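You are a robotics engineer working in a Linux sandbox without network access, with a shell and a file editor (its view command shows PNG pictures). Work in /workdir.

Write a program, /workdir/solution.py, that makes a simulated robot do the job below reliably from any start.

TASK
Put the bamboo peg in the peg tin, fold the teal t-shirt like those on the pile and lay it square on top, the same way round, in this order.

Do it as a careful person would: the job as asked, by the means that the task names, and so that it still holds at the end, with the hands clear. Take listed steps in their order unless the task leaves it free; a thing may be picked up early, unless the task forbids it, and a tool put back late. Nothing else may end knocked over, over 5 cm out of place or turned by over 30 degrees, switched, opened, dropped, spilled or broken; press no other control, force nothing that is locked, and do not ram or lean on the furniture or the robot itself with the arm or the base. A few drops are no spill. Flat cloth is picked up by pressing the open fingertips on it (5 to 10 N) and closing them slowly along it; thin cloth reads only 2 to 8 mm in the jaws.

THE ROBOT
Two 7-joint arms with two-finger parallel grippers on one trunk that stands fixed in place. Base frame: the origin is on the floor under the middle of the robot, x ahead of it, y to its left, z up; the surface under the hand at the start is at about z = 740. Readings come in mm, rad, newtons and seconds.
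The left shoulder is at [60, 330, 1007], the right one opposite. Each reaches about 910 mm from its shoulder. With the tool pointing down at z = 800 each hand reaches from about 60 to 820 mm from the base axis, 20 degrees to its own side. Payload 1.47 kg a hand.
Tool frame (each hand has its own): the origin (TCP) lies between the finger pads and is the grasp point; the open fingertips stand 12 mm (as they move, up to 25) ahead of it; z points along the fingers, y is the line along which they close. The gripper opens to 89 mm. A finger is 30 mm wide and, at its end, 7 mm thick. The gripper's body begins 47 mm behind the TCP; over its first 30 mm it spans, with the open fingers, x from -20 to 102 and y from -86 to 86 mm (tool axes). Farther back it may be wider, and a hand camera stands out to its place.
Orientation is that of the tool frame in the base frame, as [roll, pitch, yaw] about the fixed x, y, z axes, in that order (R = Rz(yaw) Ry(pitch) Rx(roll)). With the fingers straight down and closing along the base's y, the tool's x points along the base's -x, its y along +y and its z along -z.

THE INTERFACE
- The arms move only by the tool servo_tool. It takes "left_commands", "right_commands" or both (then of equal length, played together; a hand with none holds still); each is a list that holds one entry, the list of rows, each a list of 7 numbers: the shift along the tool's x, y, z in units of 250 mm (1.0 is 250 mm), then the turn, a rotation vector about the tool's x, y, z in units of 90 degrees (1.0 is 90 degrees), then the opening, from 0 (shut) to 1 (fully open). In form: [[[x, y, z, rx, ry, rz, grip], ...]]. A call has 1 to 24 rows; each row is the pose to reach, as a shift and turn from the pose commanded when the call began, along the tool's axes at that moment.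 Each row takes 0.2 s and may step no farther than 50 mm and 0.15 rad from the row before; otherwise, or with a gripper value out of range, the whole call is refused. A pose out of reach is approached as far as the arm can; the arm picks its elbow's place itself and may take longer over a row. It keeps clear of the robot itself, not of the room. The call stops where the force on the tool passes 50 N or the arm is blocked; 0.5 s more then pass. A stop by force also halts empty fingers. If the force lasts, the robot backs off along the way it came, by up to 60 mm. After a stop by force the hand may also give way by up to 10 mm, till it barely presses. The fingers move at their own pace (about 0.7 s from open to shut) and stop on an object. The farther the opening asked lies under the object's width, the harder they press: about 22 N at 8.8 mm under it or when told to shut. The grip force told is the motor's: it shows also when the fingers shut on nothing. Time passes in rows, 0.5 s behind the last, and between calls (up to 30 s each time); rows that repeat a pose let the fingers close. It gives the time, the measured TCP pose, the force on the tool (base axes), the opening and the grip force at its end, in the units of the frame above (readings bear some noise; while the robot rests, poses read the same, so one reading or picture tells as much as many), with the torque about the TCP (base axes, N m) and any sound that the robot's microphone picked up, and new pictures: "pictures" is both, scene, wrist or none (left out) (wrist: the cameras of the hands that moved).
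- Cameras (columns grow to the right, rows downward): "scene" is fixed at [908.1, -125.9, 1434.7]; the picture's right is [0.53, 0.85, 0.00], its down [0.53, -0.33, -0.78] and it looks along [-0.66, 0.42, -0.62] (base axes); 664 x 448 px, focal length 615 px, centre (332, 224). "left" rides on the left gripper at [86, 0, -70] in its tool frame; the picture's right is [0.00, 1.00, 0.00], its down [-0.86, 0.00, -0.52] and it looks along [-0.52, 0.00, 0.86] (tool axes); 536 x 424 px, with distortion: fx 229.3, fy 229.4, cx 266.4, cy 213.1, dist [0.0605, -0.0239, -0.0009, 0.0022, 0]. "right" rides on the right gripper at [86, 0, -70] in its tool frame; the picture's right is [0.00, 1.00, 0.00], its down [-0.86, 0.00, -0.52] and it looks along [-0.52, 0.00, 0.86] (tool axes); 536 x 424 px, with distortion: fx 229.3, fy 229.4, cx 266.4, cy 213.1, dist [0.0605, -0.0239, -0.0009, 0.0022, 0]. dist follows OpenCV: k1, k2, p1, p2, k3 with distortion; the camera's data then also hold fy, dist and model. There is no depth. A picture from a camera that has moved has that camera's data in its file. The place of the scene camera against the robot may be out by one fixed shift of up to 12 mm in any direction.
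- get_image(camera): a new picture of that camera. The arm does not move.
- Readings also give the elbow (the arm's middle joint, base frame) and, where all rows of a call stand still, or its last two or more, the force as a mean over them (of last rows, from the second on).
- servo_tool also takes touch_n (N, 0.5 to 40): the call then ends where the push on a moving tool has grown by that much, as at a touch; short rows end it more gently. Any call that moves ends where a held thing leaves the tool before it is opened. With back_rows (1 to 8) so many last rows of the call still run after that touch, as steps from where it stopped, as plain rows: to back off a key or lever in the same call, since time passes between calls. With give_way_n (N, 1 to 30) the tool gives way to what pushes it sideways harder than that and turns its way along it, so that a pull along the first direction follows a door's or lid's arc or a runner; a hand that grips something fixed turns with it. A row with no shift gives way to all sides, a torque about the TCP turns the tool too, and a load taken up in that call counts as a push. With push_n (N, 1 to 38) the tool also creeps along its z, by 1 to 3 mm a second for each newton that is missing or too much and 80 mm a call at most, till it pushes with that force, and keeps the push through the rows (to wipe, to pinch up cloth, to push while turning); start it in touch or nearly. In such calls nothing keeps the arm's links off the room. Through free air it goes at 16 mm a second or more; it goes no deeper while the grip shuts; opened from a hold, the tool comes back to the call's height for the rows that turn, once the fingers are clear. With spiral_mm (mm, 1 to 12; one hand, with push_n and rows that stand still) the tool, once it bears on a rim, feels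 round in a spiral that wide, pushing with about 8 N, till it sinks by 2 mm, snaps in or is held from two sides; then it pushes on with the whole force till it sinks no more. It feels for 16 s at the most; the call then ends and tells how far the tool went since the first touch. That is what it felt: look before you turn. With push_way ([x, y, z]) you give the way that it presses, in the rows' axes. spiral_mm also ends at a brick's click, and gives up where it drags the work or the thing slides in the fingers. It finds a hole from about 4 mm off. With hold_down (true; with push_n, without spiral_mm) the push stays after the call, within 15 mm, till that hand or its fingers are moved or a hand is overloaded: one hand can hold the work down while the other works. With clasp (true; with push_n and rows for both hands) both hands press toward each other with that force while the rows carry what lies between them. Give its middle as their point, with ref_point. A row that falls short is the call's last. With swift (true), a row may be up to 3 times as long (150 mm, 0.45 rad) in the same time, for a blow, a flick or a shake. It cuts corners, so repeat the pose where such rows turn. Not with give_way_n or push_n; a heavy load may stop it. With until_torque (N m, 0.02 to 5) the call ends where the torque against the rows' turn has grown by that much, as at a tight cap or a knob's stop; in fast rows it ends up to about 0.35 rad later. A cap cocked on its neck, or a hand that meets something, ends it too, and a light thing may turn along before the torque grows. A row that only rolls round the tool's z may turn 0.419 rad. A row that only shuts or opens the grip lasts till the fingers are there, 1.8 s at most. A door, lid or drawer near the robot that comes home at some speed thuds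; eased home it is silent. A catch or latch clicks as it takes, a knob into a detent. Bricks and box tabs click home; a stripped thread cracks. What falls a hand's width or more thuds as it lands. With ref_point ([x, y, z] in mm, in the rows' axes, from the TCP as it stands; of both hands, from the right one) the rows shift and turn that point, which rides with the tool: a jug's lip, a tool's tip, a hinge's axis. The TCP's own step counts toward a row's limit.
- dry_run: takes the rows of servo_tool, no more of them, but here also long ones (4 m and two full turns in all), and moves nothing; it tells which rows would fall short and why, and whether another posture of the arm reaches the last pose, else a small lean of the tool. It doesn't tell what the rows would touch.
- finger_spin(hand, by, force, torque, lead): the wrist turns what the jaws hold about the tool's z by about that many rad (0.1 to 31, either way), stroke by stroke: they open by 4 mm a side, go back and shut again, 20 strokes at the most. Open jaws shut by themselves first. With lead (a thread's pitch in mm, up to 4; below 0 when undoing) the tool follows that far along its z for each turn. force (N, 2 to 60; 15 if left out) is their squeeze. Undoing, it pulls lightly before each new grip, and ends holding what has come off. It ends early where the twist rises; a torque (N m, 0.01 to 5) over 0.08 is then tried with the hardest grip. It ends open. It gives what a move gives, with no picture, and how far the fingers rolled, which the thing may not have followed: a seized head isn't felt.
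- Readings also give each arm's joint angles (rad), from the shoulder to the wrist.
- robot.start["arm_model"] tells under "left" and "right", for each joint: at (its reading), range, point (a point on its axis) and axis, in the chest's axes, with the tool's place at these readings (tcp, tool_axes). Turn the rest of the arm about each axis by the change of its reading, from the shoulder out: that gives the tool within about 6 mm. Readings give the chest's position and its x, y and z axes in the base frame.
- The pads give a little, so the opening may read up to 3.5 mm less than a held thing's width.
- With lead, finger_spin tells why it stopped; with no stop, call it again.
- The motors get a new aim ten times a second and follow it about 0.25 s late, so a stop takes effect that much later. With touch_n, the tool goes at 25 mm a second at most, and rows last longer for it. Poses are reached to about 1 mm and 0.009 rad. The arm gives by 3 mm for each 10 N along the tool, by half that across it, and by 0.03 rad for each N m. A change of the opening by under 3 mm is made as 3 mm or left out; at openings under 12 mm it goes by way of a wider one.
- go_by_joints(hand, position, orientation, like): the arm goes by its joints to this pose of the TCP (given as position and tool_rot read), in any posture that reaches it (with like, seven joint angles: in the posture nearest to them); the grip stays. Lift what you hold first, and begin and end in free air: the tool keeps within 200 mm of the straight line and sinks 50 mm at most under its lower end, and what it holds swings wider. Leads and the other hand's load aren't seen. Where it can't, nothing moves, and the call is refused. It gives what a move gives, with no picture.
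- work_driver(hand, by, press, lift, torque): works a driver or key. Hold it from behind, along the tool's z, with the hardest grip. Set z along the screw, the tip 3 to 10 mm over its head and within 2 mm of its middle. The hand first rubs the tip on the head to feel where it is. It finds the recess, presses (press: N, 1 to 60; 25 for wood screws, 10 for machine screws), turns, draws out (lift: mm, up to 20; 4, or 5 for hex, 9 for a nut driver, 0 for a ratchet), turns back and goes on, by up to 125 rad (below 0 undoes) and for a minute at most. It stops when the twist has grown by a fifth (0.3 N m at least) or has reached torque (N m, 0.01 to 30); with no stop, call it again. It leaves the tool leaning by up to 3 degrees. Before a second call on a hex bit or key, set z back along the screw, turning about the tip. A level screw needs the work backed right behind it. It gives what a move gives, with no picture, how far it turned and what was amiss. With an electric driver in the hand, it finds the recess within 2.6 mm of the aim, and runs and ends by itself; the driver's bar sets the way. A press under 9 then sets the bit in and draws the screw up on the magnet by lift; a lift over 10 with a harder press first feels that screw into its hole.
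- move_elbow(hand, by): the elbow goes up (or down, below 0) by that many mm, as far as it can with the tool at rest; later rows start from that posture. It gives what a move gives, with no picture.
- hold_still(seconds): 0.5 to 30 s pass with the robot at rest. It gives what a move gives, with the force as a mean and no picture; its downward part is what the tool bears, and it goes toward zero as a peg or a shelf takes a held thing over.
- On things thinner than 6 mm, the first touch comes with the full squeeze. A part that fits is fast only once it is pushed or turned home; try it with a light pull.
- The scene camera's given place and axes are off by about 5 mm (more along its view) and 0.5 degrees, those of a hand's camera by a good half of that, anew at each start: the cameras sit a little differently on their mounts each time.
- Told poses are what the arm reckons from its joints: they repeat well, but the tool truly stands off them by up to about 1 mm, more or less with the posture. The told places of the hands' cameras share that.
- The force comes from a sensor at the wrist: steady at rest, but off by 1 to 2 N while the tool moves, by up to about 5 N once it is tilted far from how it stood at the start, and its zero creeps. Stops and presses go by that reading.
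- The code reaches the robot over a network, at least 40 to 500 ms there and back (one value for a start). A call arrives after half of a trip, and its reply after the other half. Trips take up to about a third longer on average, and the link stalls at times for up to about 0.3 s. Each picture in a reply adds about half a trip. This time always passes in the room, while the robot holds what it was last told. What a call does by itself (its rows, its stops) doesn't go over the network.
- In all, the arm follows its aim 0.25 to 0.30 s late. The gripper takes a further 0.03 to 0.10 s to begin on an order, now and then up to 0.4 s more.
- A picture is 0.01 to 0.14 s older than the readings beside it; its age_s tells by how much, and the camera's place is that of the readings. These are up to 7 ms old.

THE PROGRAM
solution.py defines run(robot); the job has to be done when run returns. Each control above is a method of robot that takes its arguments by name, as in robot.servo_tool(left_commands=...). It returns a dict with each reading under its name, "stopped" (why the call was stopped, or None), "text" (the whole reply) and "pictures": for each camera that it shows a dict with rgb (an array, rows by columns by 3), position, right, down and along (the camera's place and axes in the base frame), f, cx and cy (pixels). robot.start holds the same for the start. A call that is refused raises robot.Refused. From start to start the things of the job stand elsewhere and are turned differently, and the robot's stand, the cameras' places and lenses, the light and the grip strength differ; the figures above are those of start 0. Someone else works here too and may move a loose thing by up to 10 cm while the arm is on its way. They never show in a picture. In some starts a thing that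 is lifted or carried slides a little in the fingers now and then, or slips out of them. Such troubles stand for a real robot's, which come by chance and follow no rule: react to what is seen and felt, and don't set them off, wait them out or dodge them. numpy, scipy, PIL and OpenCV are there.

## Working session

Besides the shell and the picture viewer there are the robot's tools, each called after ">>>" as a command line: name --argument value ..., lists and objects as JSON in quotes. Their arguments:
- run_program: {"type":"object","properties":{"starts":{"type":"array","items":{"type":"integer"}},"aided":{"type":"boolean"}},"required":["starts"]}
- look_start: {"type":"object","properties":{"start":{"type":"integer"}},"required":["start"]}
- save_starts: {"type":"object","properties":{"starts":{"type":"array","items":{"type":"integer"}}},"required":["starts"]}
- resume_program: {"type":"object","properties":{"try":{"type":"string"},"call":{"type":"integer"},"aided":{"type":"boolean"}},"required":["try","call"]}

Start 0 reads:
time: 0.0
left_position: [305.1, 404.2, 1032.0]
left_tool_rot: [3.138, -0.002, 3.142]
left_force: [0.0, 0.0, 0.0]
left_torque: [0.0, 0.0, 0.0]
left_grip_width: 88.8
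left_grasp_force: 0.1
left_joint angles: [-0.73, -0.833, 0.302, 2.492, 0.22, 1.461, 2.594]
left_elbow: [-65.9, 196.1, 1241.0]
right_position: [390.0, 35.5, 1090.2]
right_tool_rot: [3.141, 0.0, -3.142]
right_force: [0.0, 0.0, 0.0]
right_torque: [0.0, 0.0, 0.0]
right_grip_width: 88.8
right_grasp_force: 0.0
right_joint angles: [0.766, 0.051, 0.073, 1.628, -0.003, 1.463, -2.302]
right_elbow: [106.0, -280.9, 1297.1]
chest position: [0.0, -0.1, 1006.9]
chest axes: [[1.0, 0.0, 0.0], [0.0, 1.0, 0.0], [0.0, 0.0, 1.0]]
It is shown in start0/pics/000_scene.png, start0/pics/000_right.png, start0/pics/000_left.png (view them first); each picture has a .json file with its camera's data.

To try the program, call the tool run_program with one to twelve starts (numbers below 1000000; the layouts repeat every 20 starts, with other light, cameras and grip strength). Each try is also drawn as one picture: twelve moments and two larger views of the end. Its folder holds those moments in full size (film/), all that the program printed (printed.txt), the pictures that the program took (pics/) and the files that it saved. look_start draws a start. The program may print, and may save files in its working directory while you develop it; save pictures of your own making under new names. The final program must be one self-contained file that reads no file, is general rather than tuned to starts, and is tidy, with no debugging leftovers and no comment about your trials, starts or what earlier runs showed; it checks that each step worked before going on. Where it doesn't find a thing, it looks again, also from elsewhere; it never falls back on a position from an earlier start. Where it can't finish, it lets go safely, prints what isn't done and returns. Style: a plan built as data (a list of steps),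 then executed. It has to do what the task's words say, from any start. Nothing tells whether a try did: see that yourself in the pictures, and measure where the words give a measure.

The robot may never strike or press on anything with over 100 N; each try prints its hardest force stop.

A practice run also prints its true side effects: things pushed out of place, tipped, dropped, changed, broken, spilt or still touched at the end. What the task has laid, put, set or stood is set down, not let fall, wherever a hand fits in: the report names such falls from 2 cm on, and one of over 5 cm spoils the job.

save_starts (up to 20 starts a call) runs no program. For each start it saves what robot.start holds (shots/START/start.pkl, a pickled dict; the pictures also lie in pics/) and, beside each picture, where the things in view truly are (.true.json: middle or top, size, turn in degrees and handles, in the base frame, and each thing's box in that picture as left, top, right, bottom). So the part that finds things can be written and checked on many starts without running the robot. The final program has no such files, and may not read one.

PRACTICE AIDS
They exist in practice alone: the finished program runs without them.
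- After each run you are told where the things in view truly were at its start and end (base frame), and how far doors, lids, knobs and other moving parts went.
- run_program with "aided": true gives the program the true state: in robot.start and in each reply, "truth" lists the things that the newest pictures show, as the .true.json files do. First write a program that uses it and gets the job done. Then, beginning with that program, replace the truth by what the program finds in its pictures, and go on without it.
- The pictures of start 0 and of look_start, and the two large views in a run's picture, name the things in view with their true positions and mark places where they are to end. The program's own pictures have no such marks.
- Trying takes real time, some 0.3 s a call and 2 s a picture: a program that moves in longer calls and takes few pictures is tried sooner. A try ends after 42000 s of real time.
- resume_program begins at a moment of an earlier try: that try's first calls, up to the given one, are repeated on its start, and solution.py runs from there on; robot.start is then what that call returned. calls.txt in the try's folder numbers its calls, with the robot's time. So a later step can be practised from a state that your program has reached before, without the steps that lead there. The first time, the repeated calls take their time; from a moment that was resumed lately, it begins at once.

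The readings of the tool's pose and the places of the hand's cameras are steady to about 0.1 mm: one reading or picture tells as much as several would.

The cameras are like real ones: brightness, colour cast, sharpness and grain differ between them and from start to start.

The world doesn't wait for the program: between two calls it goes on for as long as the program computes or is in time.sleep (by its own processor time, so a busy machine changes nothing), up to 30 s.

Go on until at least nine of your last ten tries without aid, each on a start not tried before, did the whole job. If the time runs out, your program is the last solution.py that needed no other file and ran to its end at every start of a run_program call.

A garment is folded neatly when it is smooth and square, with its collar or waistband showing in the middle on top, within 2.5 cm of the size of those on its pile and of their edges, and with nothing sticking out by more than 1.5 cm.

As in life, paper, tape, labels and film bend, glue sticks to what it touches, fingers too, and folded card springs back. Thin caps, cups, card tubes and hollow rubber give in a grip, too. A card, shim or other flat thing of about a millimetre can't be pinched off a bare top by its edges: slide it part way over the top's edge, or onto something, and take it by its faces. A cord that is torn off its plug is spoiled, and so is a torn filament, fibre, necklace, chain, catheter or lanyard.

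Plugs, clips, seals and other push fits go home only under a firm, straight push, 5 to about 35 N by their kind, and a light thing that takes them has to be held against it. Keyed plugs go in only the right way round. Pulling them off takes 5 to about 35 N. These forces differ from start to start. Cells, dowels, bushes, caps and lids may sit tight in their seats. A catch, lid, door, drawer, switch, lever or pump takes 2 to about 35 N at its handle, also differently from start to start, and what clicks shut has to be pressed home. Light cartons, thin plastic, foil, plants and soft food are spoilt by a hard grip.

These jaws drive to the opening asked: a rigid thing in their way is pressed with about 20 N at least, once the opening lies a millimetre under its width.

```bash
cd /workdir; ls -laR . | head -50; cat start0/pics/*.json; nproc; free -g; python3 -c "import sys, numpy, scipy, cv2; print(sys.version, numpy.__version__, scipy.__version__, cv2.__version__)"
```

```text
.:
total 16
drwxr-xr-x  4 agent agent 4096 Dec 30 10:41 .
drwxr-xr-x 22 root  root  4096 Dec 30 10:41 ..
drwxr-xr-x  2 agent agent 4096 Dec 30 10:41 pics
drwxr-xr-x  3 agent agent 4096 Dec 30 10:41 start0

./pics:
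total 8
drwxr-xr-x 2 agent agent 4096 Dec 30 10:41 .
drwxr-xr-x 4 agent agent 4096 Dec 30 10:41 ..

./start0:
total 12
drwxr-xr-x 3 agent agent 4096 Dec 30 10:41 .
drwxr-xr-x 4 agent agent 4096 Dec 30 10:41 ..
drwxr-xr-x 2 agent agent 4096 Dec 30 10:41 pics

./start0/pics:
total 1076
drwxr-xr-x 2 agent agent   4096 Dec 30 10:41 .
drwxr-xr-x 3 agent agent   4096 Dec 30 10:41 ..
-rw-r--r-- 1 agent agent    273 Jan  1  1970 000_left.json
-rw-r--r-- 1 agent agent 302748 Jan  1  1970 000_left.png
-rw-r--r-- 1 agent agent    270 Jan  1  1970 000_right.json
-rw-r--r-- 1 agent agent 336783 Jan  1  1970 000_right.png
-rw-r--r-- 1 agent agent    195 Jan  1  1970 000_scene.json
-rw-r--r-- 1 agent agent 434400 Jan  1  1970 000_scene.png
{"position": [220.6, 403.4, 1101.3], "right": [-0.0002, 1.0, 0.0025], "down": [0.8567, -0.0011, 0.5159], "along": [0.5159, 0.0023, -0.8567], "f": 229.3, "cx": 266.4, "cy": 213.1, "fy": 229.4, "dist": [0.0605, -0.0239, -0.0009, 0.0022, 0], "model": "radial", "age_s": 0.027}{"position": [303.1, 35.5, 1159.3], "right": [0.0002, 1.0, -0.0003], "down": [0.8556, -0.0, 0.5177], "along": [0.5177, -0.0003, -0.8556], "f": 229.3, "cx": 266.4, "cy": 213.1, "fy": 229.4, "dist": [0.0605, -0.0239, -0.0009, 0.0022, 0], "model": "radial", "age_s": 0.044}{"position": [908.1, -125.9, 1434.7], "right": [0.5344, 0.8452, 0.0], "down": [0.5255, -0.3322, -0.7832], "along": [-0.662, 0.4186, -0.6217], "f": 615.4, "cx": 332.0, "cy": 224.0, "age_s": 0.127}2
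               total        used        free      shared  buff/cache   available
Mem:               3           0           3           0           0           3
Swap:              0           0           0
3.13.15 (main, Aug  5 2026, 12:25:43) [GCC 15.3.0] 2.3.5 1.16.1 4.12.0
```

View /workdir/start0/pics/000_scene.png

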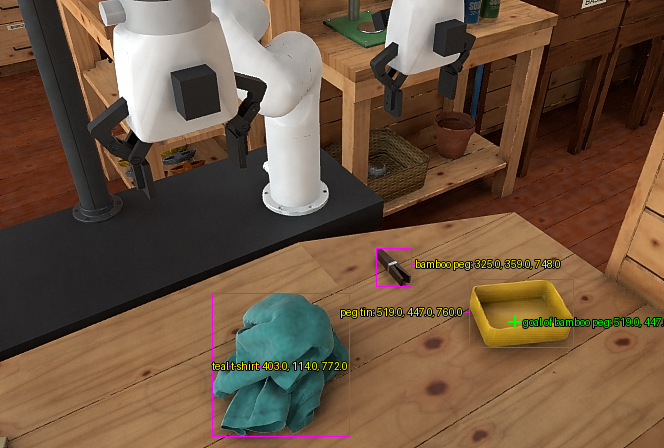

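View /workdir/start0/pics/000_right.png

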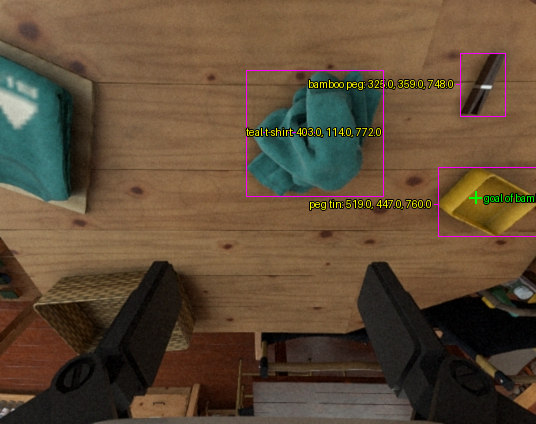

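View /workdir/start0/pics/000_left.png

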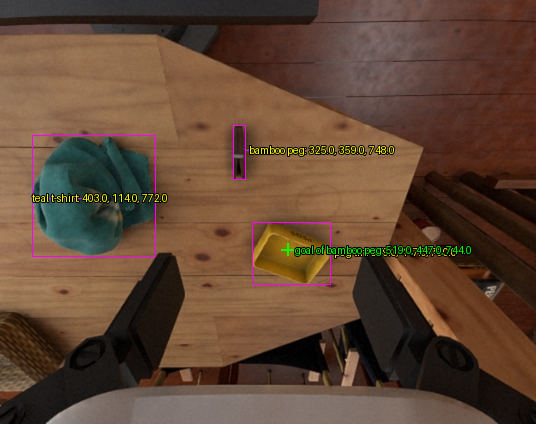

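>>> save_starts --starts '[0,1,2,3,4,5,6,7,8,9,10,11,12,13,14,15,16,17,18,19]'

```text
shots/0: start.pkl, pics/000_scene.true.json, pics/000_right.true.json, pics/000_left.true.json
shots/1: start.pkl, pics/000_scene.true.json, pics/000_right.true.json, pics/000_left.true.json
shots/2: start.pkl, pics/000_scene.true.json, pics/000_right.true.json, pics/000_left.true.json
shots/3: start.pkl, pics/000_scene.true.json, pics/000_right.true.json, pics/000_left.true.json
shots/4: start.pkl, pics/000_scene.true.json, pics/000_right.true.json, pics/000_left.true.json
shots/5: start.pkl, pics/000_scene.true.json, pics/000_right.true.json, pics/000_left.true.json
shots/6: start.pkl, pics/000_scene.true.json, pics/000_right.true.json, pics/000_left.true.json
shots/7: start.pkl, pics/000_scene.true.json, pics/000_right.true.json, pics/000_left.true.json
shots/8: start.pkl, pics/000_scene.true.json, pics/000_right.true.json, pics/000_left.true.json
shots/9: start.pkl, pics/000_scene.true.json, pics/000_right.true.json, pics/000_left.true.json
shots/10: start.pkl, pics/000_scene.true.json, pics/000_right.true.json, pics/000_left.true.json
shots/11: start.pkl, pics/000_scene.true.json, pics/000_right.true.json, pics/000_left.true.json
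shots/12: start.pkl, pics/000_scene.true.json, pics/000_right.true.json, pics/000_left.true.json
shots/13: start.pkl, pics/000_scene.true.json, pics/000_right.true.json, pics/000_left.true.json
shots/14: start.pkl, pics/000_scene.true.json, pics/000_right.true.json, pics/000_left.true.json
shots/15: start.pkl, pics/000_scene.true.json, pics/000_right.true.json, pics/000_left.true.json
shots/16: start.pkl, pics/000_scene.true.json, pics/000_right.true.json, pics/000_left.true.json
shots/17: start.pkl, pics/000_scene.true.json, pics/000_right.true.json, pics/000_left.true.json
shots/18: start.pkl, pics/000_scene.true.json, pics/000_right.true.json, pics/000_left.true.json
shots/19: start.pkl, pics/000_scene.true.json, pics/000_right.true.json, pics/000_left.true.json
```

```bash
cd /workdir; ls shots/0 shots/0/pics; for f in shots/0/pics/*.true.json; do echo $f; cat $f; echo; done; python3 -c "
import pickle
d=pickle.load(open('shots/0/start.pkl','rb'))
for k,v in d.items():
    if k=='pictures':
        for c,p in v.items(): print(c,{a:(b.shape if hasattr(b,'shape') else b) for a,b in p.items()})
    else: print(k,repr(v))
"; pip list 2>/dev/null; which gcc g++ cc clang
```

```text
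shots/0:
pics
start.pkl

shots/0/pics:
000_left.json
000_left.png
000_left.true.json
000_right.json
000_right.png
000_right.true.json
000_scene.json
000_scene.png
000_scene.true.json
shots/0/pics/000_left.true.json
{"time_s": 0.0, "things": [{"name": "bamboo peg", "centre": [325.0, 359.0, 748.0], "size": [80.0, 18.0, 16.0], "yaw": 177.0, "tilt": 0, "foot_top_z": [740.0, 756.0], "box": [233, 125, 245, 179]}, {"name": "peg tin", "top": [519.0, 447.0, 744.0], "size": [114.0, 80.0], "yaw": -115.0}, {"name": "teal t-shirt", "centre": [403.0, 114.0, 772.0], "corners": [[332.0, 214.0, 743.0], [302.0, 165.0, 744.0], [450.0, -4.0, 748.0], [502.0, 70.0, 742.0]], "top_z": 851.0, "own_corners": [[324.0, 110.0, 741.0], [396.0, 118.0, 741.0], [452.0, 16.0, 741.0], [348.0, 191.0, 741.0]], "lies_open": 0.21, "neck": [487.0, 92.0, 745.0], "box": [32, 135, 155, 256]}, {"name": "peg tin", "centre": [519.0, 447.0, 760.0], "size": [125.0, 90.0, 40.0], "yaw": -115.0, "tilt": 0, "foot_top_z": [740.0, 780.0], "box": [252, 222, 330, 284]}]}
shots/0/pics/000_right.true.json
{"time_s": 0.0, "things": [{"name": "bamboo peg", "centre": [325.0, 359.0, 748.0], "size": [80.0, 18.0, 16.0], "yaw": 177.0, "tilt": 0, "foot_top_z": [740.0, 756.0], "box": [460, 53, 505, 116]}, {"name": "peg tin", "top": [519.0, 447.0, 744.0], "size": [114.0, 80.0], "yaw": -115.0}, {"name": "teal t-shirt", "centre": [403.0, 114.0, 772.0], "corners": [[332.0, 214.0, 743.0], [302.0, 165.0, 744.0], [450.0, -4.0, 748.0], [502.0, 70.0, 742.0]], "top_z": 851.0, "own_corners": [[324.0, 110.0, 741.0], [396.0, 118.0, 741.0], [452.0, 16.0, 741.0], [348.0, 191.0, 741.0]], "lies_open": 0.21, "neck": [487.0, 92.0, 745.0], "box": [246, 70, 383, 196]}, {"name": "peg tin", "centre": [519.0, 447.0, 760.0], "size": [125.0, 90.0, 40.0], "yaw":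 -115.0, "tilt": 0, "foot_top_z": [740.0, 780.0], "box": [438, 167, 539, 236]}]}
shots/0/pics/000_scene.true.json
{"time_s": 0.0, "things": [{"name": "bamboo peg", "centre": [325.0, 359.0, 748.0], "size": [80.0, 18.0, 16.0], "yaw": 177.0, "tilt": 0, "foot_top_z": [740.0, 756.0], "box": [376, 248, 411, 286]}, {"name": "peg tin", "top": [519.0, 447.0, 744.0], "size": [114.0, 80.0], "yaw": -115.0}, {"name": "teal t-shirt", "centre": [403.0, 114.0, 772.0], "corners": [[332.0, 214.0, 743.0], [302.0, 165.0, 744.0], [450.0, -4.0, 748.0], [502.0, 70.0, 742.0]], "top_z": 851.0, "own_corners": [[324.0, 110.0, 741.0], [396.0, 118.0, 741.0], [452.0, 16.0, 741.0], [348.0, 191.0, 741.0]], "lies_open": 0.21, "neck": [487.0, 92.0, 745.0], "box": [212, 293, 349, 436]}, {"name": "peg tin", "centre": [519.0, 447.0, 760.0], "size": [125.0, 90.0, 40.0], "yaw": -115.0, "tilt": 0, "foot_top_z": [740.0, 780.0], "box": [469, 279, 573, 347]}]}
stopped None
text 'time: 0.0\nleft_position: [305.1, 404.2, 1032.0]\nleft_tool_rot: [3.138, -0.002, 3.142]\nleft_force: [0.0, 0.0, 0.0]\nleft_torque: [0.0, 0.0, 0.0]\nleft_grip_width: 88.8\nleft_grasp_force: 0.1\nleft_joint angles: [-0.73, -0.833, 0.302, 2.492, 0.22, 1.461, 2.594]\nleft_elbow: [-65.9, 196.1, 1241.0]\nright_position: [390.0, 35.5, 1090.2]\nright_tool_rot: [3.141, 0.0, -3.142]\nright_force: [0.0, 0.0, 0.0]\nright_torque: [0.0, 0.0, 0.0]\nright_grip_width: 88.8\nright_grasp_force: 0.0\nright_joint angles: [0.766, 0.051, 0.073, 1.628, -0.003, 1.463, -2.302]\nright_elbow: [106.0, -280.9, 1297.1]\nchest position: [0.0, -0.1, 1006.9]\nchest axes: [[1.0, 0.0, 0.0], [0.0, 1.0, 0.0], [0.0, 0.0, 1.0]]'
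time 0.0
left_position [305.1, 404.2, 1032.0]
left_tool_rot [3.138, -0.002, 3.142]
left_force [0.0, 0.0, 0.0]
left_torque [0.0, 0.0, 0.0]
left_grip_width 88.8
left_grasp_force 0.1
left_joint angles [-0.73, -0.833, 0.302, 2.492, 0.22, 1.461, 2.594]
left_elbow [-65.9, 196.1, 1241.0]
right_position [390.0, 35.5, 1090.2]
right_tool_rot [3.141, 0.0, -3.142]
right_force [0.0, 0.0, 0.0]
right_torque [0.0, 0.0, 0.0]
right_grip_width 88.8
right_grasp_force 0.0
right_joint angles [0.766, 0.051, 0.073, 1.628, -0.003, 1.463, -2.302]
right_elbow [106.0, -280.9, 1297.1]
chest position [0.0, -0.1, 1006.9]
chest axes [[1.0, 0.0, 0.0], [0.0, 1.0, 0.0], [0.0, 0.0, 1.0]]
scene {'position': (3,), 'right': (3,), 'down': (3,), 'along': (3,), 'f': 615.4, 'cx': 332.0, 'cy': 224.0, 'age_s': 0.127, 'rgb': (448, 664, 3)}
right {'position': (3,), 'right': (3,), 'down': (3,), 'along': (3,), 'f': 229.3, 'cx': 266.4, 'cy': 213.1, 'fy': 229.4, 'dist': (5,), 'model': 'radial', 'age_s': 0.044, 'rgb': (424, 536, 3)}
left {'position': (3,), 'right': (3,), 'down': (3,), 'along': (3,), 'f': 229.3, 'cx': 266.4, 'cy': 213.1, 'fy': 229.4, 'dist': (5,), 'model': 'radial', 'age_s': 0.027, 'rgb': (424, 536, 3)}
arm_model {'left': {'at': [-0.73042, -0.83235, 0.30212, 2.49303, 0.21974, 1.46014, 2.59426], 'range': [[-3.05433, 3.05433], [-2.02458, 2.05949], [-3.05433, 3.05433], [-0.05236, 3.15905], [-3.05433, 3.05433], [-1.65806, 3.10669], [-3.05433, 3.05433]], 'point': [[60.0, 330.0, 0.0], [60.0, 330.0, 0.0], [-101.4, 185.4, 197.2], [-65.9, 196.3, 234.3], [240.6, 363.5, 271.8], [240.6, 363.5, 271.8], [305.4, 403.5, 174.8]], 'axis': [[0.0, 0.0, -1.0], [-0.6672, 0.7449, 0.0], [0.5509, 0.4934, -0.6731], [-0.4878, 0.8448, 0.22], [-0.8481, -0.5183, 0.1099], [-0.5212, 0.8535, 0.0035], [0.0014, -0.0032, 1.0]], 'slides': [False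, False, False, False, False, False, False], 'tcp': [305.2, 403.9, 25.0], 'tool_axes': [[-1.0, -0.0008, 0.0014], [-0.0008, 1.0, 0.0032], [-0.0014, 0.0032, -1.0]]}, 'right': {'at': [0.7662, 0.05131, 0.07278, 1.62787, -0.00401, 1.46171, -2.30261], 'range': [[-3.05433, 3.05433], [-2.02458, 2.05949], [-3.05433, 3.05433], [-0.05236, 3.15905], [-3.05433, 3.05433], [-1.65806, 3.10669], [-3.05433, 3.05433]], 'point': [[60.0, -330.0, 0.0], [60.0, -330.0, 0.0], [70.8, -319.6, 292.6], [105.9, -280.6, 289.9], [339.1, -21.1, 330.0], [339.1, -21.1, 330.0], [389.9, 35.5, 233.0]], 'axis': [[0.0, 0.0, 1.0], [-0.6934, 0.7205, 0.0], [0.037, 0.0356, 0.9987], [-0.7439, 0.6683, 0.0037], [0.664, 0.7398, -0.108], [-0.7442, 0.6679, -0.0002], [0.0007, 0.0005, -1.0]], 'slides': [False, False, False, False, False, False, False], 'tcp': [390.1, 35.6, 83.2], 'tool_axes': [[-1.0, -0.0003, -0.0007], [-0.0003, 1.0, 0.0005], [0.0007, 0.0005, -1.0]]}}which: no gcc in (/usr/local/sbin:/usr/local/bin:/usr/sbin:/usr/bin:/sbin:/bin)
which: no g++ in (/usr/local/sbin:/usr/local/bin:/usr/sbin:/usr/bin:/sbin:/bin)
which: no cc in (/usr/local/sbin:/usr/local/bin:/usr/sbin:/usr/bin:/sbin:/bin)
which: no clang in (/usr/local/sbin:/usr/local/bin:/usr/sbin:/usr/bin:/sbin:/bin)
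```

```bash
cd /workdir; mkdir -p v; cat > mont.py <<'E'
import pickle,cv2,numpy as np
for g in range(5):
    rows=[]
    for s in range(g*4,g*4+4):
        d=pickle.load(open(f'shots/{s}/start.pkl','rb'))
        ims=[]
        for c in ['scene','right','left']:
            im=d['pictures'][c]['rgb'][:,:,::-1].copy()
            im=cv2.resize(im,(int(im.shape[1]*424/im.shape[0]),424))
            cv2.putText(im,f'{s} {c}',(5,20),0,0.7,(0,255,255),2)
            ims.append(im)
        rows.append(np.hstack(ims))
    cv2.imwrite(f'v/m{g}.jpg',np.vstack(rows))
E
python3 mont.py
```

```text
(no output)
```

View /workdir/v/m0.jpg

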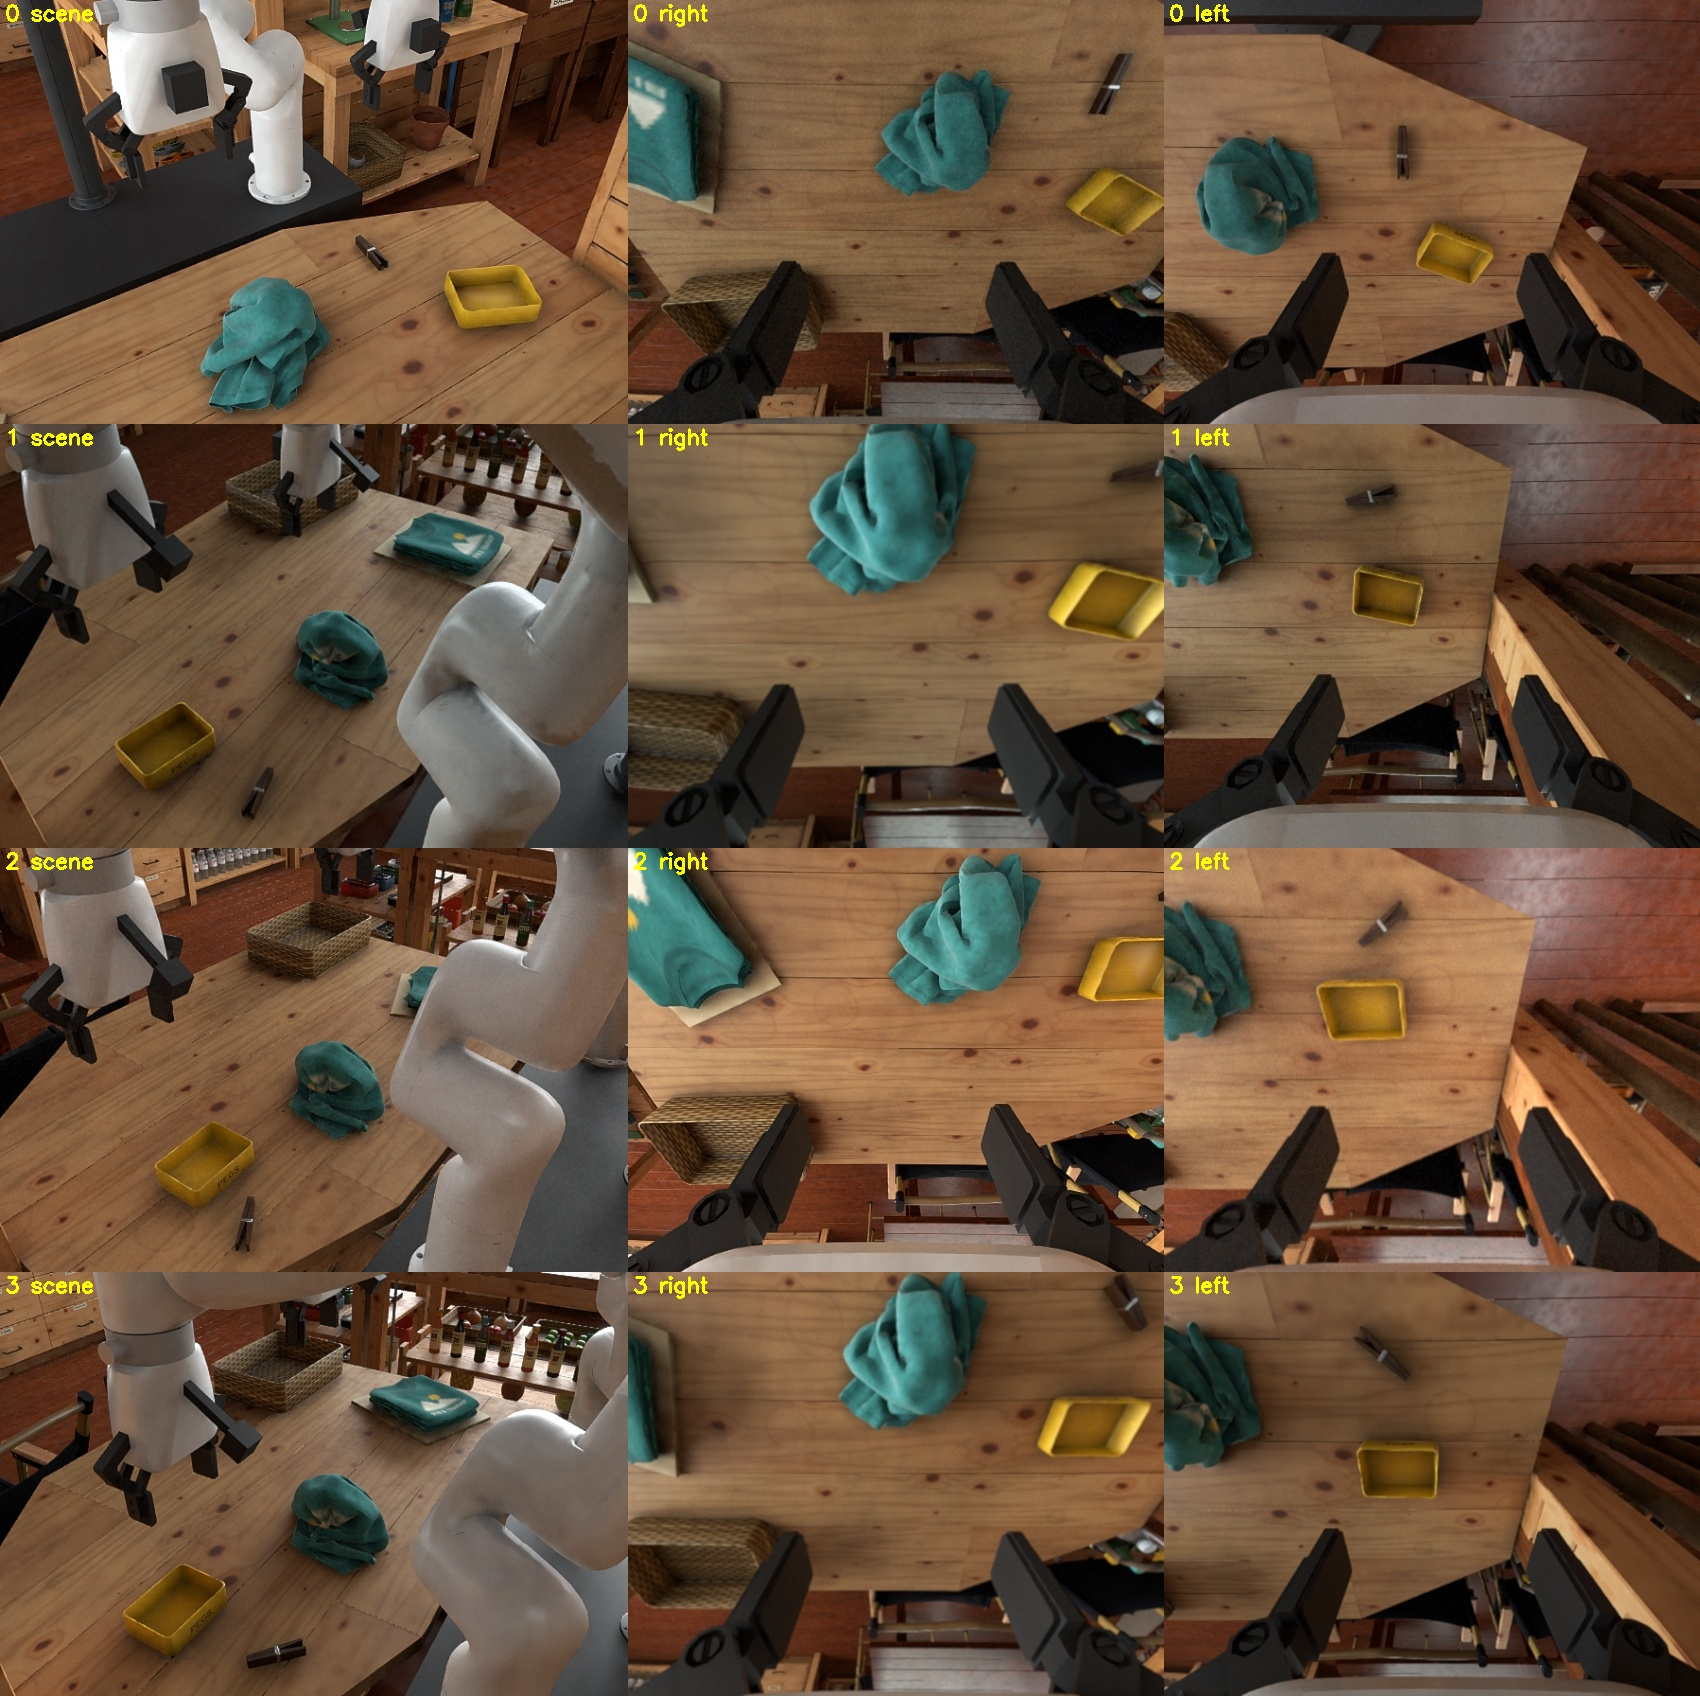

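View /workdir/v/m1.jpg

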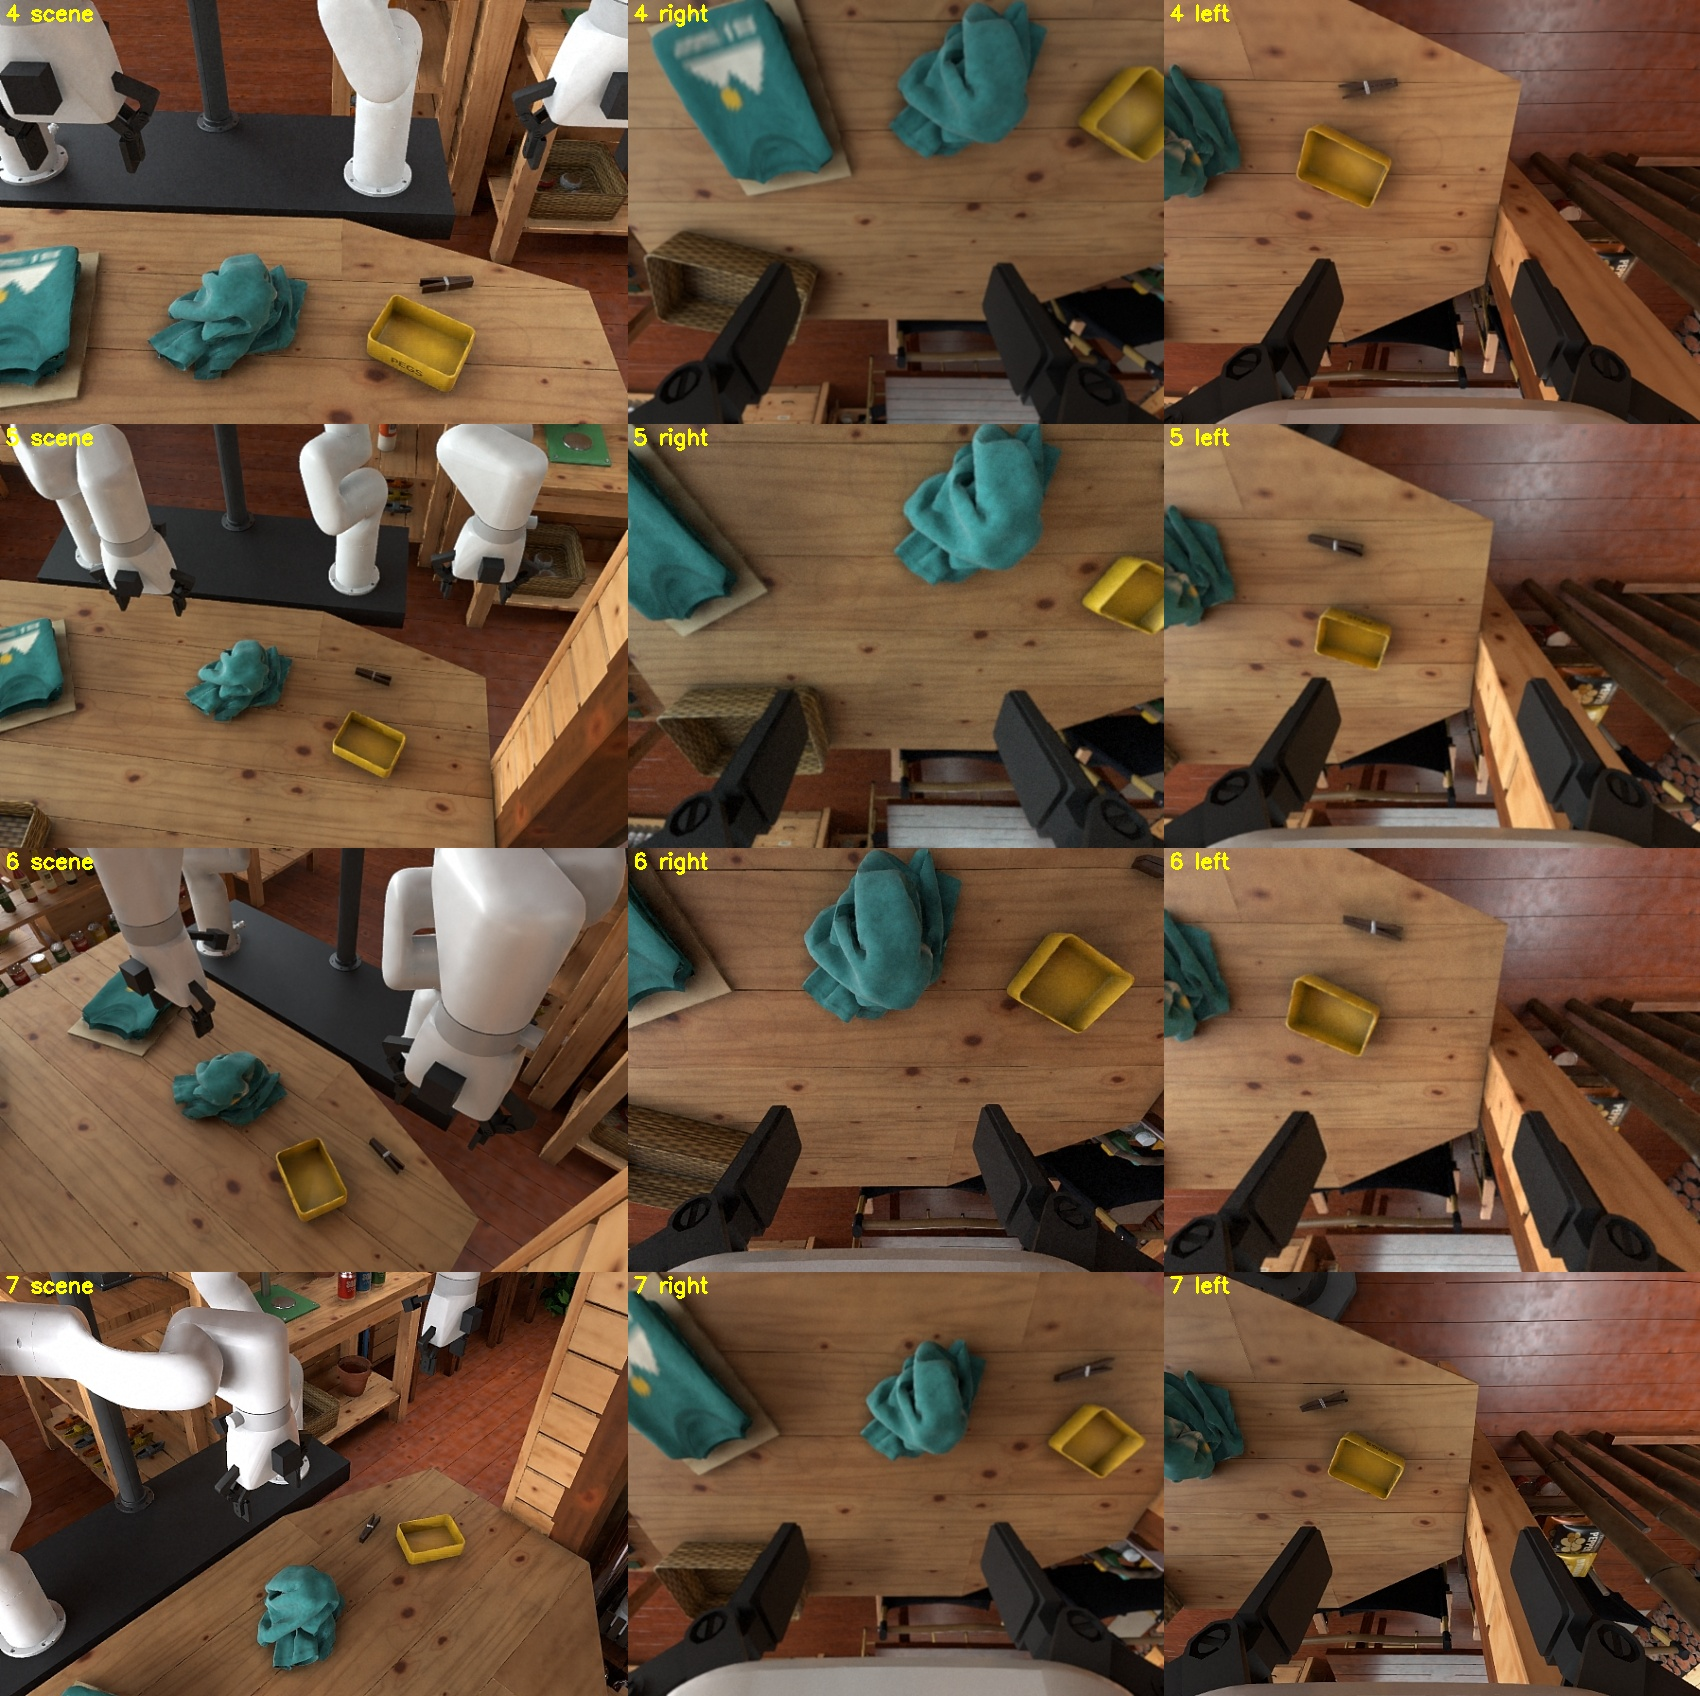

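```bash
cd /workdir; cat > lst.py <<'E'
import json,pickle
for s in range(20):
    seen={}
    for c in ['scene','right','left']:
        for t in json.load(open(f'shots/{s}/pics/000_{c}.true.json'))['things']:
            k=t['name']+('_top' if 'top' in t else '')
            t=dict(t); t.pop('box',None); t.pop('name')
            seen[k]=t
    d=pickle.load(open(f'shots/{s}/start.pkl','rb'))
    print('==',s,d['left_position'],d['right_position'],d['pictures']['scene']['position'])
    for k,t in seen.items():
        if k.endswith('_top') and 'tin' in k: continue
        if 'shirt' in k and 'teal' in k: t={a:t[a] for a in ['centre','top_z','lies_open']}
        print('  ',k,str(t).replace('.0','').replace("'",""))
E
python3 lst.py; python3 -m pip list 2>/dev/null; ls /usr/local/lib/python3.13/site-packages
```

```text
== 0 [305.1, 404.2, 1032.0] [390.0, 35.5, 1090.2] [ 908.1 -125.9 1434.7]
   bamboo peg {centre: [325, 359, 748], size: [80, 18, 16], yaw: 177, tilt: 0, foot_top_z: [740, 756]}
   teal t-shirt {centre: [403, 114, 772], top_z: 851, lies_open: 0.21}
   peg tin {centre: [519, 447, 760], size: [125, 90, 40], yaw: -115, tilt: 0, foot_top_z: [740, 780]}
== 1 [439.6, 418.8, 1112.4] [461.9, 19.9, 1025.3] [  27.8  693.8 1455.1]
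   bamboo peg {centre: [354, 323, 748], size: [80, 18, 16], yaw: -78, tilt: 0, foot_top_z: [740, 756]}
   teal t-shirt {centre: [403, 14, 772], top_z: 851, lies_open: 0.21}
   peg tin {centre: [517, 337, 760], size: [125, 90, 40], yaw: -103, tilt: 0, foot_top_z: [740, 780]}
== 2 [407.4, 495.1, 1063.9] [462.6, 8.1, 1091.8] [ -50.4  762.8 1368.5]
   bamboo peg {centre: [328, 426, 748], size: [80, 18, 16], yaw: -56, tilt: 0, foot_top_z: [740, 756]}
   teal t-shirt {centre: [403, 114, 772], top_z: 851, lies_open: 0.21}
   peg tin {centre: [445, 389, 760], size: [125, 90, 40], yaw: -88, tilt: 0, foot_top_z: [740, 780]}
== 3 [408.9, 368.6, 1036.3] [462.8, -8.7, 1085.0] [  19.1  729.3 1385.2]
   bamboo peg {centre: [338, 303, 748], size: [80, 18, 16], yaw: 50, tilt: 0, foot_top_z: [740, 756]}
   teal t-shirt {centre: [403, 14, 772], top_z: 851, lies_open: 0.21}
   peg tin {centre: [501, 314, 760], size: [125, 90, 40], yaw: -91, tilt: 0, foot_top_z: [740, 780]}
== 4 [395.9, 512.9, 1053.4] [462.7, 4.9, 1087.6] [ 898.7  261.7 1434.4]
   bamboo peg {centre: [325, 427, 748], size: [80, 18, 16], yaw: 99, tilt: 0, foot_top_z: [740, 756]}
   teal t-shirt {centre: [403, 114, 772], top_z: 851, lies_open: 0.21}
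   peg tin {centre: [441, 375, 760], size: [125, 90, 40], yaw: 62, tilt: 0, foot_top_z: [740, 780]}Traceback (most recent call last):
  File "/workdir/lst.py", line 13, in <module>
    if 'shirt' in k and 'teal' in k: t={a:t[a] for a in ['centre','top_z','lies_open']}
                                          ~^^^
KeyError: 'top_z'
```

```bash
cd /workdir; cat > lst.py <<'E'
import json,pickle
for s in range(20):
    seen={}
    for c in ['scene','right','left']:
        for t in json.load(open(f'shots/{s}/pics/000_{c}.true.json'))['things']:
            k=t['name']+('_top' if 'top' in t else '')
            t=dict(t); t.pop('box',None); t.pop('name')
            seen[k]=t
    d=pickle.load(open(f'shots/{s}/start.pkl','rb'))
    print('==',s,d['left_position'],d['right_position'],d['pictures']['scene']['position'])
    for k,t in seen.items():
        if k.endswith('_top') and 'tin' in k: continue
        for a in ['tilt','foot_top_z','corners']: t.pop(a,None)
        if k in('bamboo peg','peg tin'): t.pop('size')
        print('  ',k,str(t).replace('.0','').replace("'",""))
E
python3 lst.py; python3 -c "
import importlib.metadata as m
print([(d.name,d.version) for d in m.distributions()])"
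```

```text
== 0 [305.1, 404.2, 1032.0] [390.0, 35.5, 1090.2] [ 908.1 -125.9 1434.7]
   bamboo peg {centre: [325, 359, 748], yaw: 177}
   teal t-shirt {centre: [403, 114, 772], top_z: 851, own_corners: [[324, 110, 741], [396, 118, 741], [452, 16, 741], [348, 191, 741]], lies_open: 0.21, neck: [487, 92, 745]}
   peg tin {centre: [519, 447, 760], yaw: -115}
== 1 [439.6, 418.8, 1112.4] [461.9, 19.9, 1025.3] [  27.8  693.8 1455.1]
   bamboo peg {centre: [354, 323, 748], yaw: -78}
   teal t-shirt {centre: [403, 14, 772], top_z: 851, own_corners: [[324, 10, 741], [396, 18, 741], [452, -84, 741], [348, 91, 741]], lies_open: 0.21, neck: [487, -8, 745]}
   peg tin {centre: [517, 337, 760], yaw: -103}
== 2 [407.4, 495.1, 1063.9] [462.6, 8.1, 1091.8] [ -50.4  762.8 1368.5]
   bamboo peg {centre: [328, 426, 748], yaw: -56}
   teal t-shirt {centre: [403, 114, 772], top_z: 851, own_corners: [[324, 110, 741], [396, 118, 741], [452, 16, 741], [348, 191, 741]], lies_open: 0.21, neck: [487, 92, 745]}
   peg tin {centre: [445, 389, 760], yaw: -88}
== 3 [408.9, 368.6, 1036.3] [462.8, -8.7, 1085.0] [  19.1  729.3 1385.2]
   bamboo peg {centre: [338, 303, 748], yaw: 50}
   teal t-shirt {centre: [403, 14, 772], top_z: 851, own_corners: [[324, 10, 741], [396, 18, 741], [452, -84, 741], [348, 91, 741]], lies_open: 0.21, neck: [487, -8, 745]}
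   peg tin {centre: [501, 314, 760], yaw: -91}
== 4 [395.9, 512.9, 1053.4] [462.7, 4.9, 1087.6] [ 898.7  261.7 1434.4]
   bamboo peg {centre: [325, 427, 748], yaw: 99}
   teal t-shirt {centre: [403, 114, 772], top_z: 851, own_corners: [[324, 110, 741], [396, 118, 741], [452, 16, 741], [348, 191, 741]], lies_open: 0.21, neck: [487, 92, 745]}
   peg tin {centre: [441, 375, 760], yaw: 62}
   folded teal t-shirt {centre: [439, -200, 759], size: [189, 229, 21], yaw: -80}
   shirt board {centre: [433, -203, 744], size: [210, 260, 9], yaw: -78}
== 5 [369.4, 546.5, 1075.1] [462.6, 1.1, 1072.5] [1054.5  350.9 1840.4]
   bamboo peg {centre: [354, 397, 748], yaw: -103}
   teal t-shirt {centre: [403, 114, 772], top_z: 851, own_corners: [[324, 110, 741], [396, 118, 741], [452, 16, 741], [348, 191, 741]], lies_open: 0.21, neck: [487, 92, 745]}
   peg tin {centre: [525, 398, 760], yaw: -111}
== 6 [396.9, 477.5, 1068.7] [456.4, 77.4, 1030.7] [ 701.7  527.6 1511.8]
   bamboo peg {centre: [323, 403, 748], yaw: -102}
   teal t-shirt {centre: [403, 64, 772], top_z: 851, own_corners: [[324, 60, 741], [396, 68, 741], [452, -34, 741], [348, 141, 741]], lies_open: 0.21, neck: [487, 42, 745]}
   peg tin {centre: [452, 324, 760], yaw: 63}
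== 7 [345.1, 508.4, 1105.2] [391.9, 9.8, 1110.3] [ 883.3 -378.2 1735.2]
   bamboo peg {centre: [349, 324, 748], yaw: -75}
   teal t-shirt {centre: [403, 64, 772], top_z: 851, own_corners: [[324, 60, 741], [396, 68, 741], [452, -34, 741], [348, 141, 741]], lies_open: 0.21, neck: [487, 42, 745]}
   peg tin {centre: [468, 387, 760], yaw: -120}
== 8 [399.8, 408.8, 1082.9] [489.2, -68.3, 1046.6] [ 751.5  263.8 1544.5]
   bamboo peg {centre: [325, 281, 748], yaw: -90}
   teal t-shirt {centre: [403, 14, 772], top_z: 851, own_corners: [[324, 10, 741], [396, 18, 741], [452, -84, 741], [348, 91, 741]], lies_open: 0.21, neck: [487, -8, 745]}
   peg tin {centre: [466, 277, 760], yaw: -86}
== 9 [361.3, 529.3, 1095.4] [390.5, 29.2, 1106.5] [ 852.  -229.6 1872.2]
   bamboo peg {centre: [344, 447, 748], yaw: 44}
   teal t-shirt {centre: [403, 114, 772], top_z: 851, own_corners: [[324, 110, 741], [396, 118, 741], [452, 16, 741], [348, 191, 741]], lies_open: 0.21, neck: [487, 92, 745]}
   peg tin {centre: [491, 437, 760], yaw: -128}
== 10 [340.8, 410.8, 1112.0] [458.2, 64.3, 1015.7] [ 862.4  -39.  1421.8]
   bamboo peg {centre: [334, 447, 748], yaw: -49}
   teal t-shirt {centre: [403, 114, 772], top_z: 851, own_corners: [[324, 110, 741], [396, 118, 741], [452, 16, 741], [348, 191, 741]], lies_open: 0.21, neck: [487, 92, 745]}
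   peg tin {centre: [446, 391, 760], yaw: 83}
== 11 [361.7, 392.9, 1085.4] [496.5, 16.1, 1027.8] [ 830.7  306.4 1609.7]
   bamboo peg {centre: [326, 371, 748], yaw: 24}
   teal t-shirt {centre: [403, 114, 772], top_z: 851, own_corners: [[324, 110, 741], [396, 118, 741], [452, 16, 741], [348, 191, 741]], lies_open: 0.21, neck: [487, 92, 745]}
   folded teal t-shirt {centre: [420, -187, 759], size: [189, 229, 21], yaw: -65}
   shirt board {centre: [415, -181, 744], size: [210, 260, 9], yaw: -64}
   peg tin {centre: [508, 447, 760], yaw: -63}
== 12 [371.5, 383.6, 1070.0] [462.3, 28.9, 1035.5] [ 750.   529.3 1528.3]
   bamboo peg {centre: [333, 456, 748], yaw: -140}
   teal t-shirt {centre: [403, 114, 772], top_z: 851, own_corners: [[324, 110, 741], [396, 118, 741], [452, 16, 741], [348, 191, 741]], lies_open: 0.21, neck: [487, 92, 745]}
   peg tin {centre: [495, 388, 760], yaw: -91}
   folded teal t-shirt {centre: [392, -204, 759], size: [189, 229, 21], yaw: -86}
   shirt board {centre: [385, -204, 744], size: [210, 260, 9], yaw: -85}
== 13 [408.2, 443.4, 1027.9] [388.6, -46.8, 1063.6] [ 625.6 -137.1 1526.3]
   bamboo peg {centre: [320, 298, 748], yaw: 102}
   teal t-shirt {centre: [403, 14, 772], top_z: 851, own_corners: [[324, 10, 741], [396, 18, 741], [452, -84, 741], [348, 91, 741]], lies_open: 0.21, neck: [487, -8, 745]}
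   peg tin {centre: [433, 271, 760], yaw: 84}
== 14 [412.7, 482.7, 1042.5] [460.6, 52.6, 1004.2] [ 954.4  199.4 1406.6]
   bamboo peg {centre: [333, 372, 748], yaw: -55}
   teal t-shirt {centre: [403, 114, 772], top_z: 851, own_corners: [[324, 110, 741], [396, 118, 741], [452, 16, 741], [348, 191, 741]], lies_open: 0.21, neck: [487, 92, 745]}
   peg tin {centre: [473, 401, 760], yaw: -87}
   folded teal t-shirt {centre: [448, -210, 759], size: [189, 229, 21], yaw: -69}
   shirt board {centre: [443, -207, 744], size: [210, 260, 9], yaw: -68}
== 15 [502.4, 430.1, 1066.7] [496.3, -27.2, 1023.3] [ 907.8  320.4 1430.2]
   bamboo peg {centre: [331, 273, 748], yaw: 177}
   teal t-shirt {centre: [403, 14, 772], top_z: 851, own_corners: [[324, 10, 741], [396, 18, 741], [452, -84, 741], [348, 91, 741]], lies_open: 0.21, neck: [487, -8, 745]}
   peg tin {centre: [518, 280, 760], yaw: -94}
== 16 [441.8, 499.6, 1037.9] [517.2, 28.3, 1026.5] [ 767.1  418.2 1580.6]
   bamboo peg {centre: [350, 458, 748], yaw: 87}
   teal t-shirt {centre: [403, 114, 772], top_z: 851, own_corners: [[324, 110, 741], [396, 118, 741], [452, 16, 741], [348, 191, 741]], lies_open: 0.21, neck: [487, 92, 745]}
   peg tin {centre: [490, 411, 760], yaw: -97}
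== 17 [386.0, 493.2, 1058.7] [461.7, 26.0, 1082.3] [  19.9  812.9 1331. ]
   bamboo peg {centre: [340, 395, 748], yaw: -92}
   teal t-shirt {centre: [403, 114, 772], top_z: 851, own_corners: [[324, 110, 741], [396, 118, 741], [452, 16, 741], [348, 191, 741]], lies_open: 0.21, neck: [487, 92, 745]}
   peg tin {centre: [451, 374, 760], yaw: 14}
== 18 [350.7, 441.0, 1104.2] [462.7, 4.5, 1054.1] [ 879.7  600.7 1327.8]
   bamboo peg {centre: [333, 357, 748], yaw: 16}
   teal t-shirt {centre: [403, 64, 772], top_z: 851, own_corners: [[324, 60, 741], [396, 68, 741], [452, -34, 741], [348, 141, 741]], lies_open: 0.21, neck: [487, 42, 745]}
   peg tin {centre: [471, 378, 760], yaw: -91}
== 19 [400.8, 523.7, 1098.9] [462.3, 25.2, 1014.7] [ 821.6 -124.2 1391.5]
   bamboo peg {centre: [342, 386, 748], yaw: -23}
   teal t-shirt {centre: [403, 114, 772], top_z: 851, own_corners: [[324, 110, 741], [396, 118, 741], [452, 16, 741], [348, 191, 741]], lies_open: 0.21, neck: [487, 92, 745]}
   folded teal t-shirt {centre: [419, -214, 759], size: [189, 229, 21], yaw: -107}
   shirt board {centre: [417, -208, 744], size: [210, 260, 9], yaw: -106}
   peg tin {centre: [470, 362, 760], yaw: -107}
[('opencv-python-headless', '4.12.0.88'), ('PyOpenGL', '3.1.10'), ('scipy', '1.16.1'), ('pillow', '12.3.0'), ('fsspec', '2024.12.0'), ('numpy', '2.3.5'), ('absl-py', '2.2.2'), ('glfw', '2.10.0'), ('mujoco', '3.10.0'), ('etils', '1.12.0'), ('typing_extensions', '4.15.0'), ('importlib_resources', '6.4.4'), ('zipp', '3.21.0')]
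```

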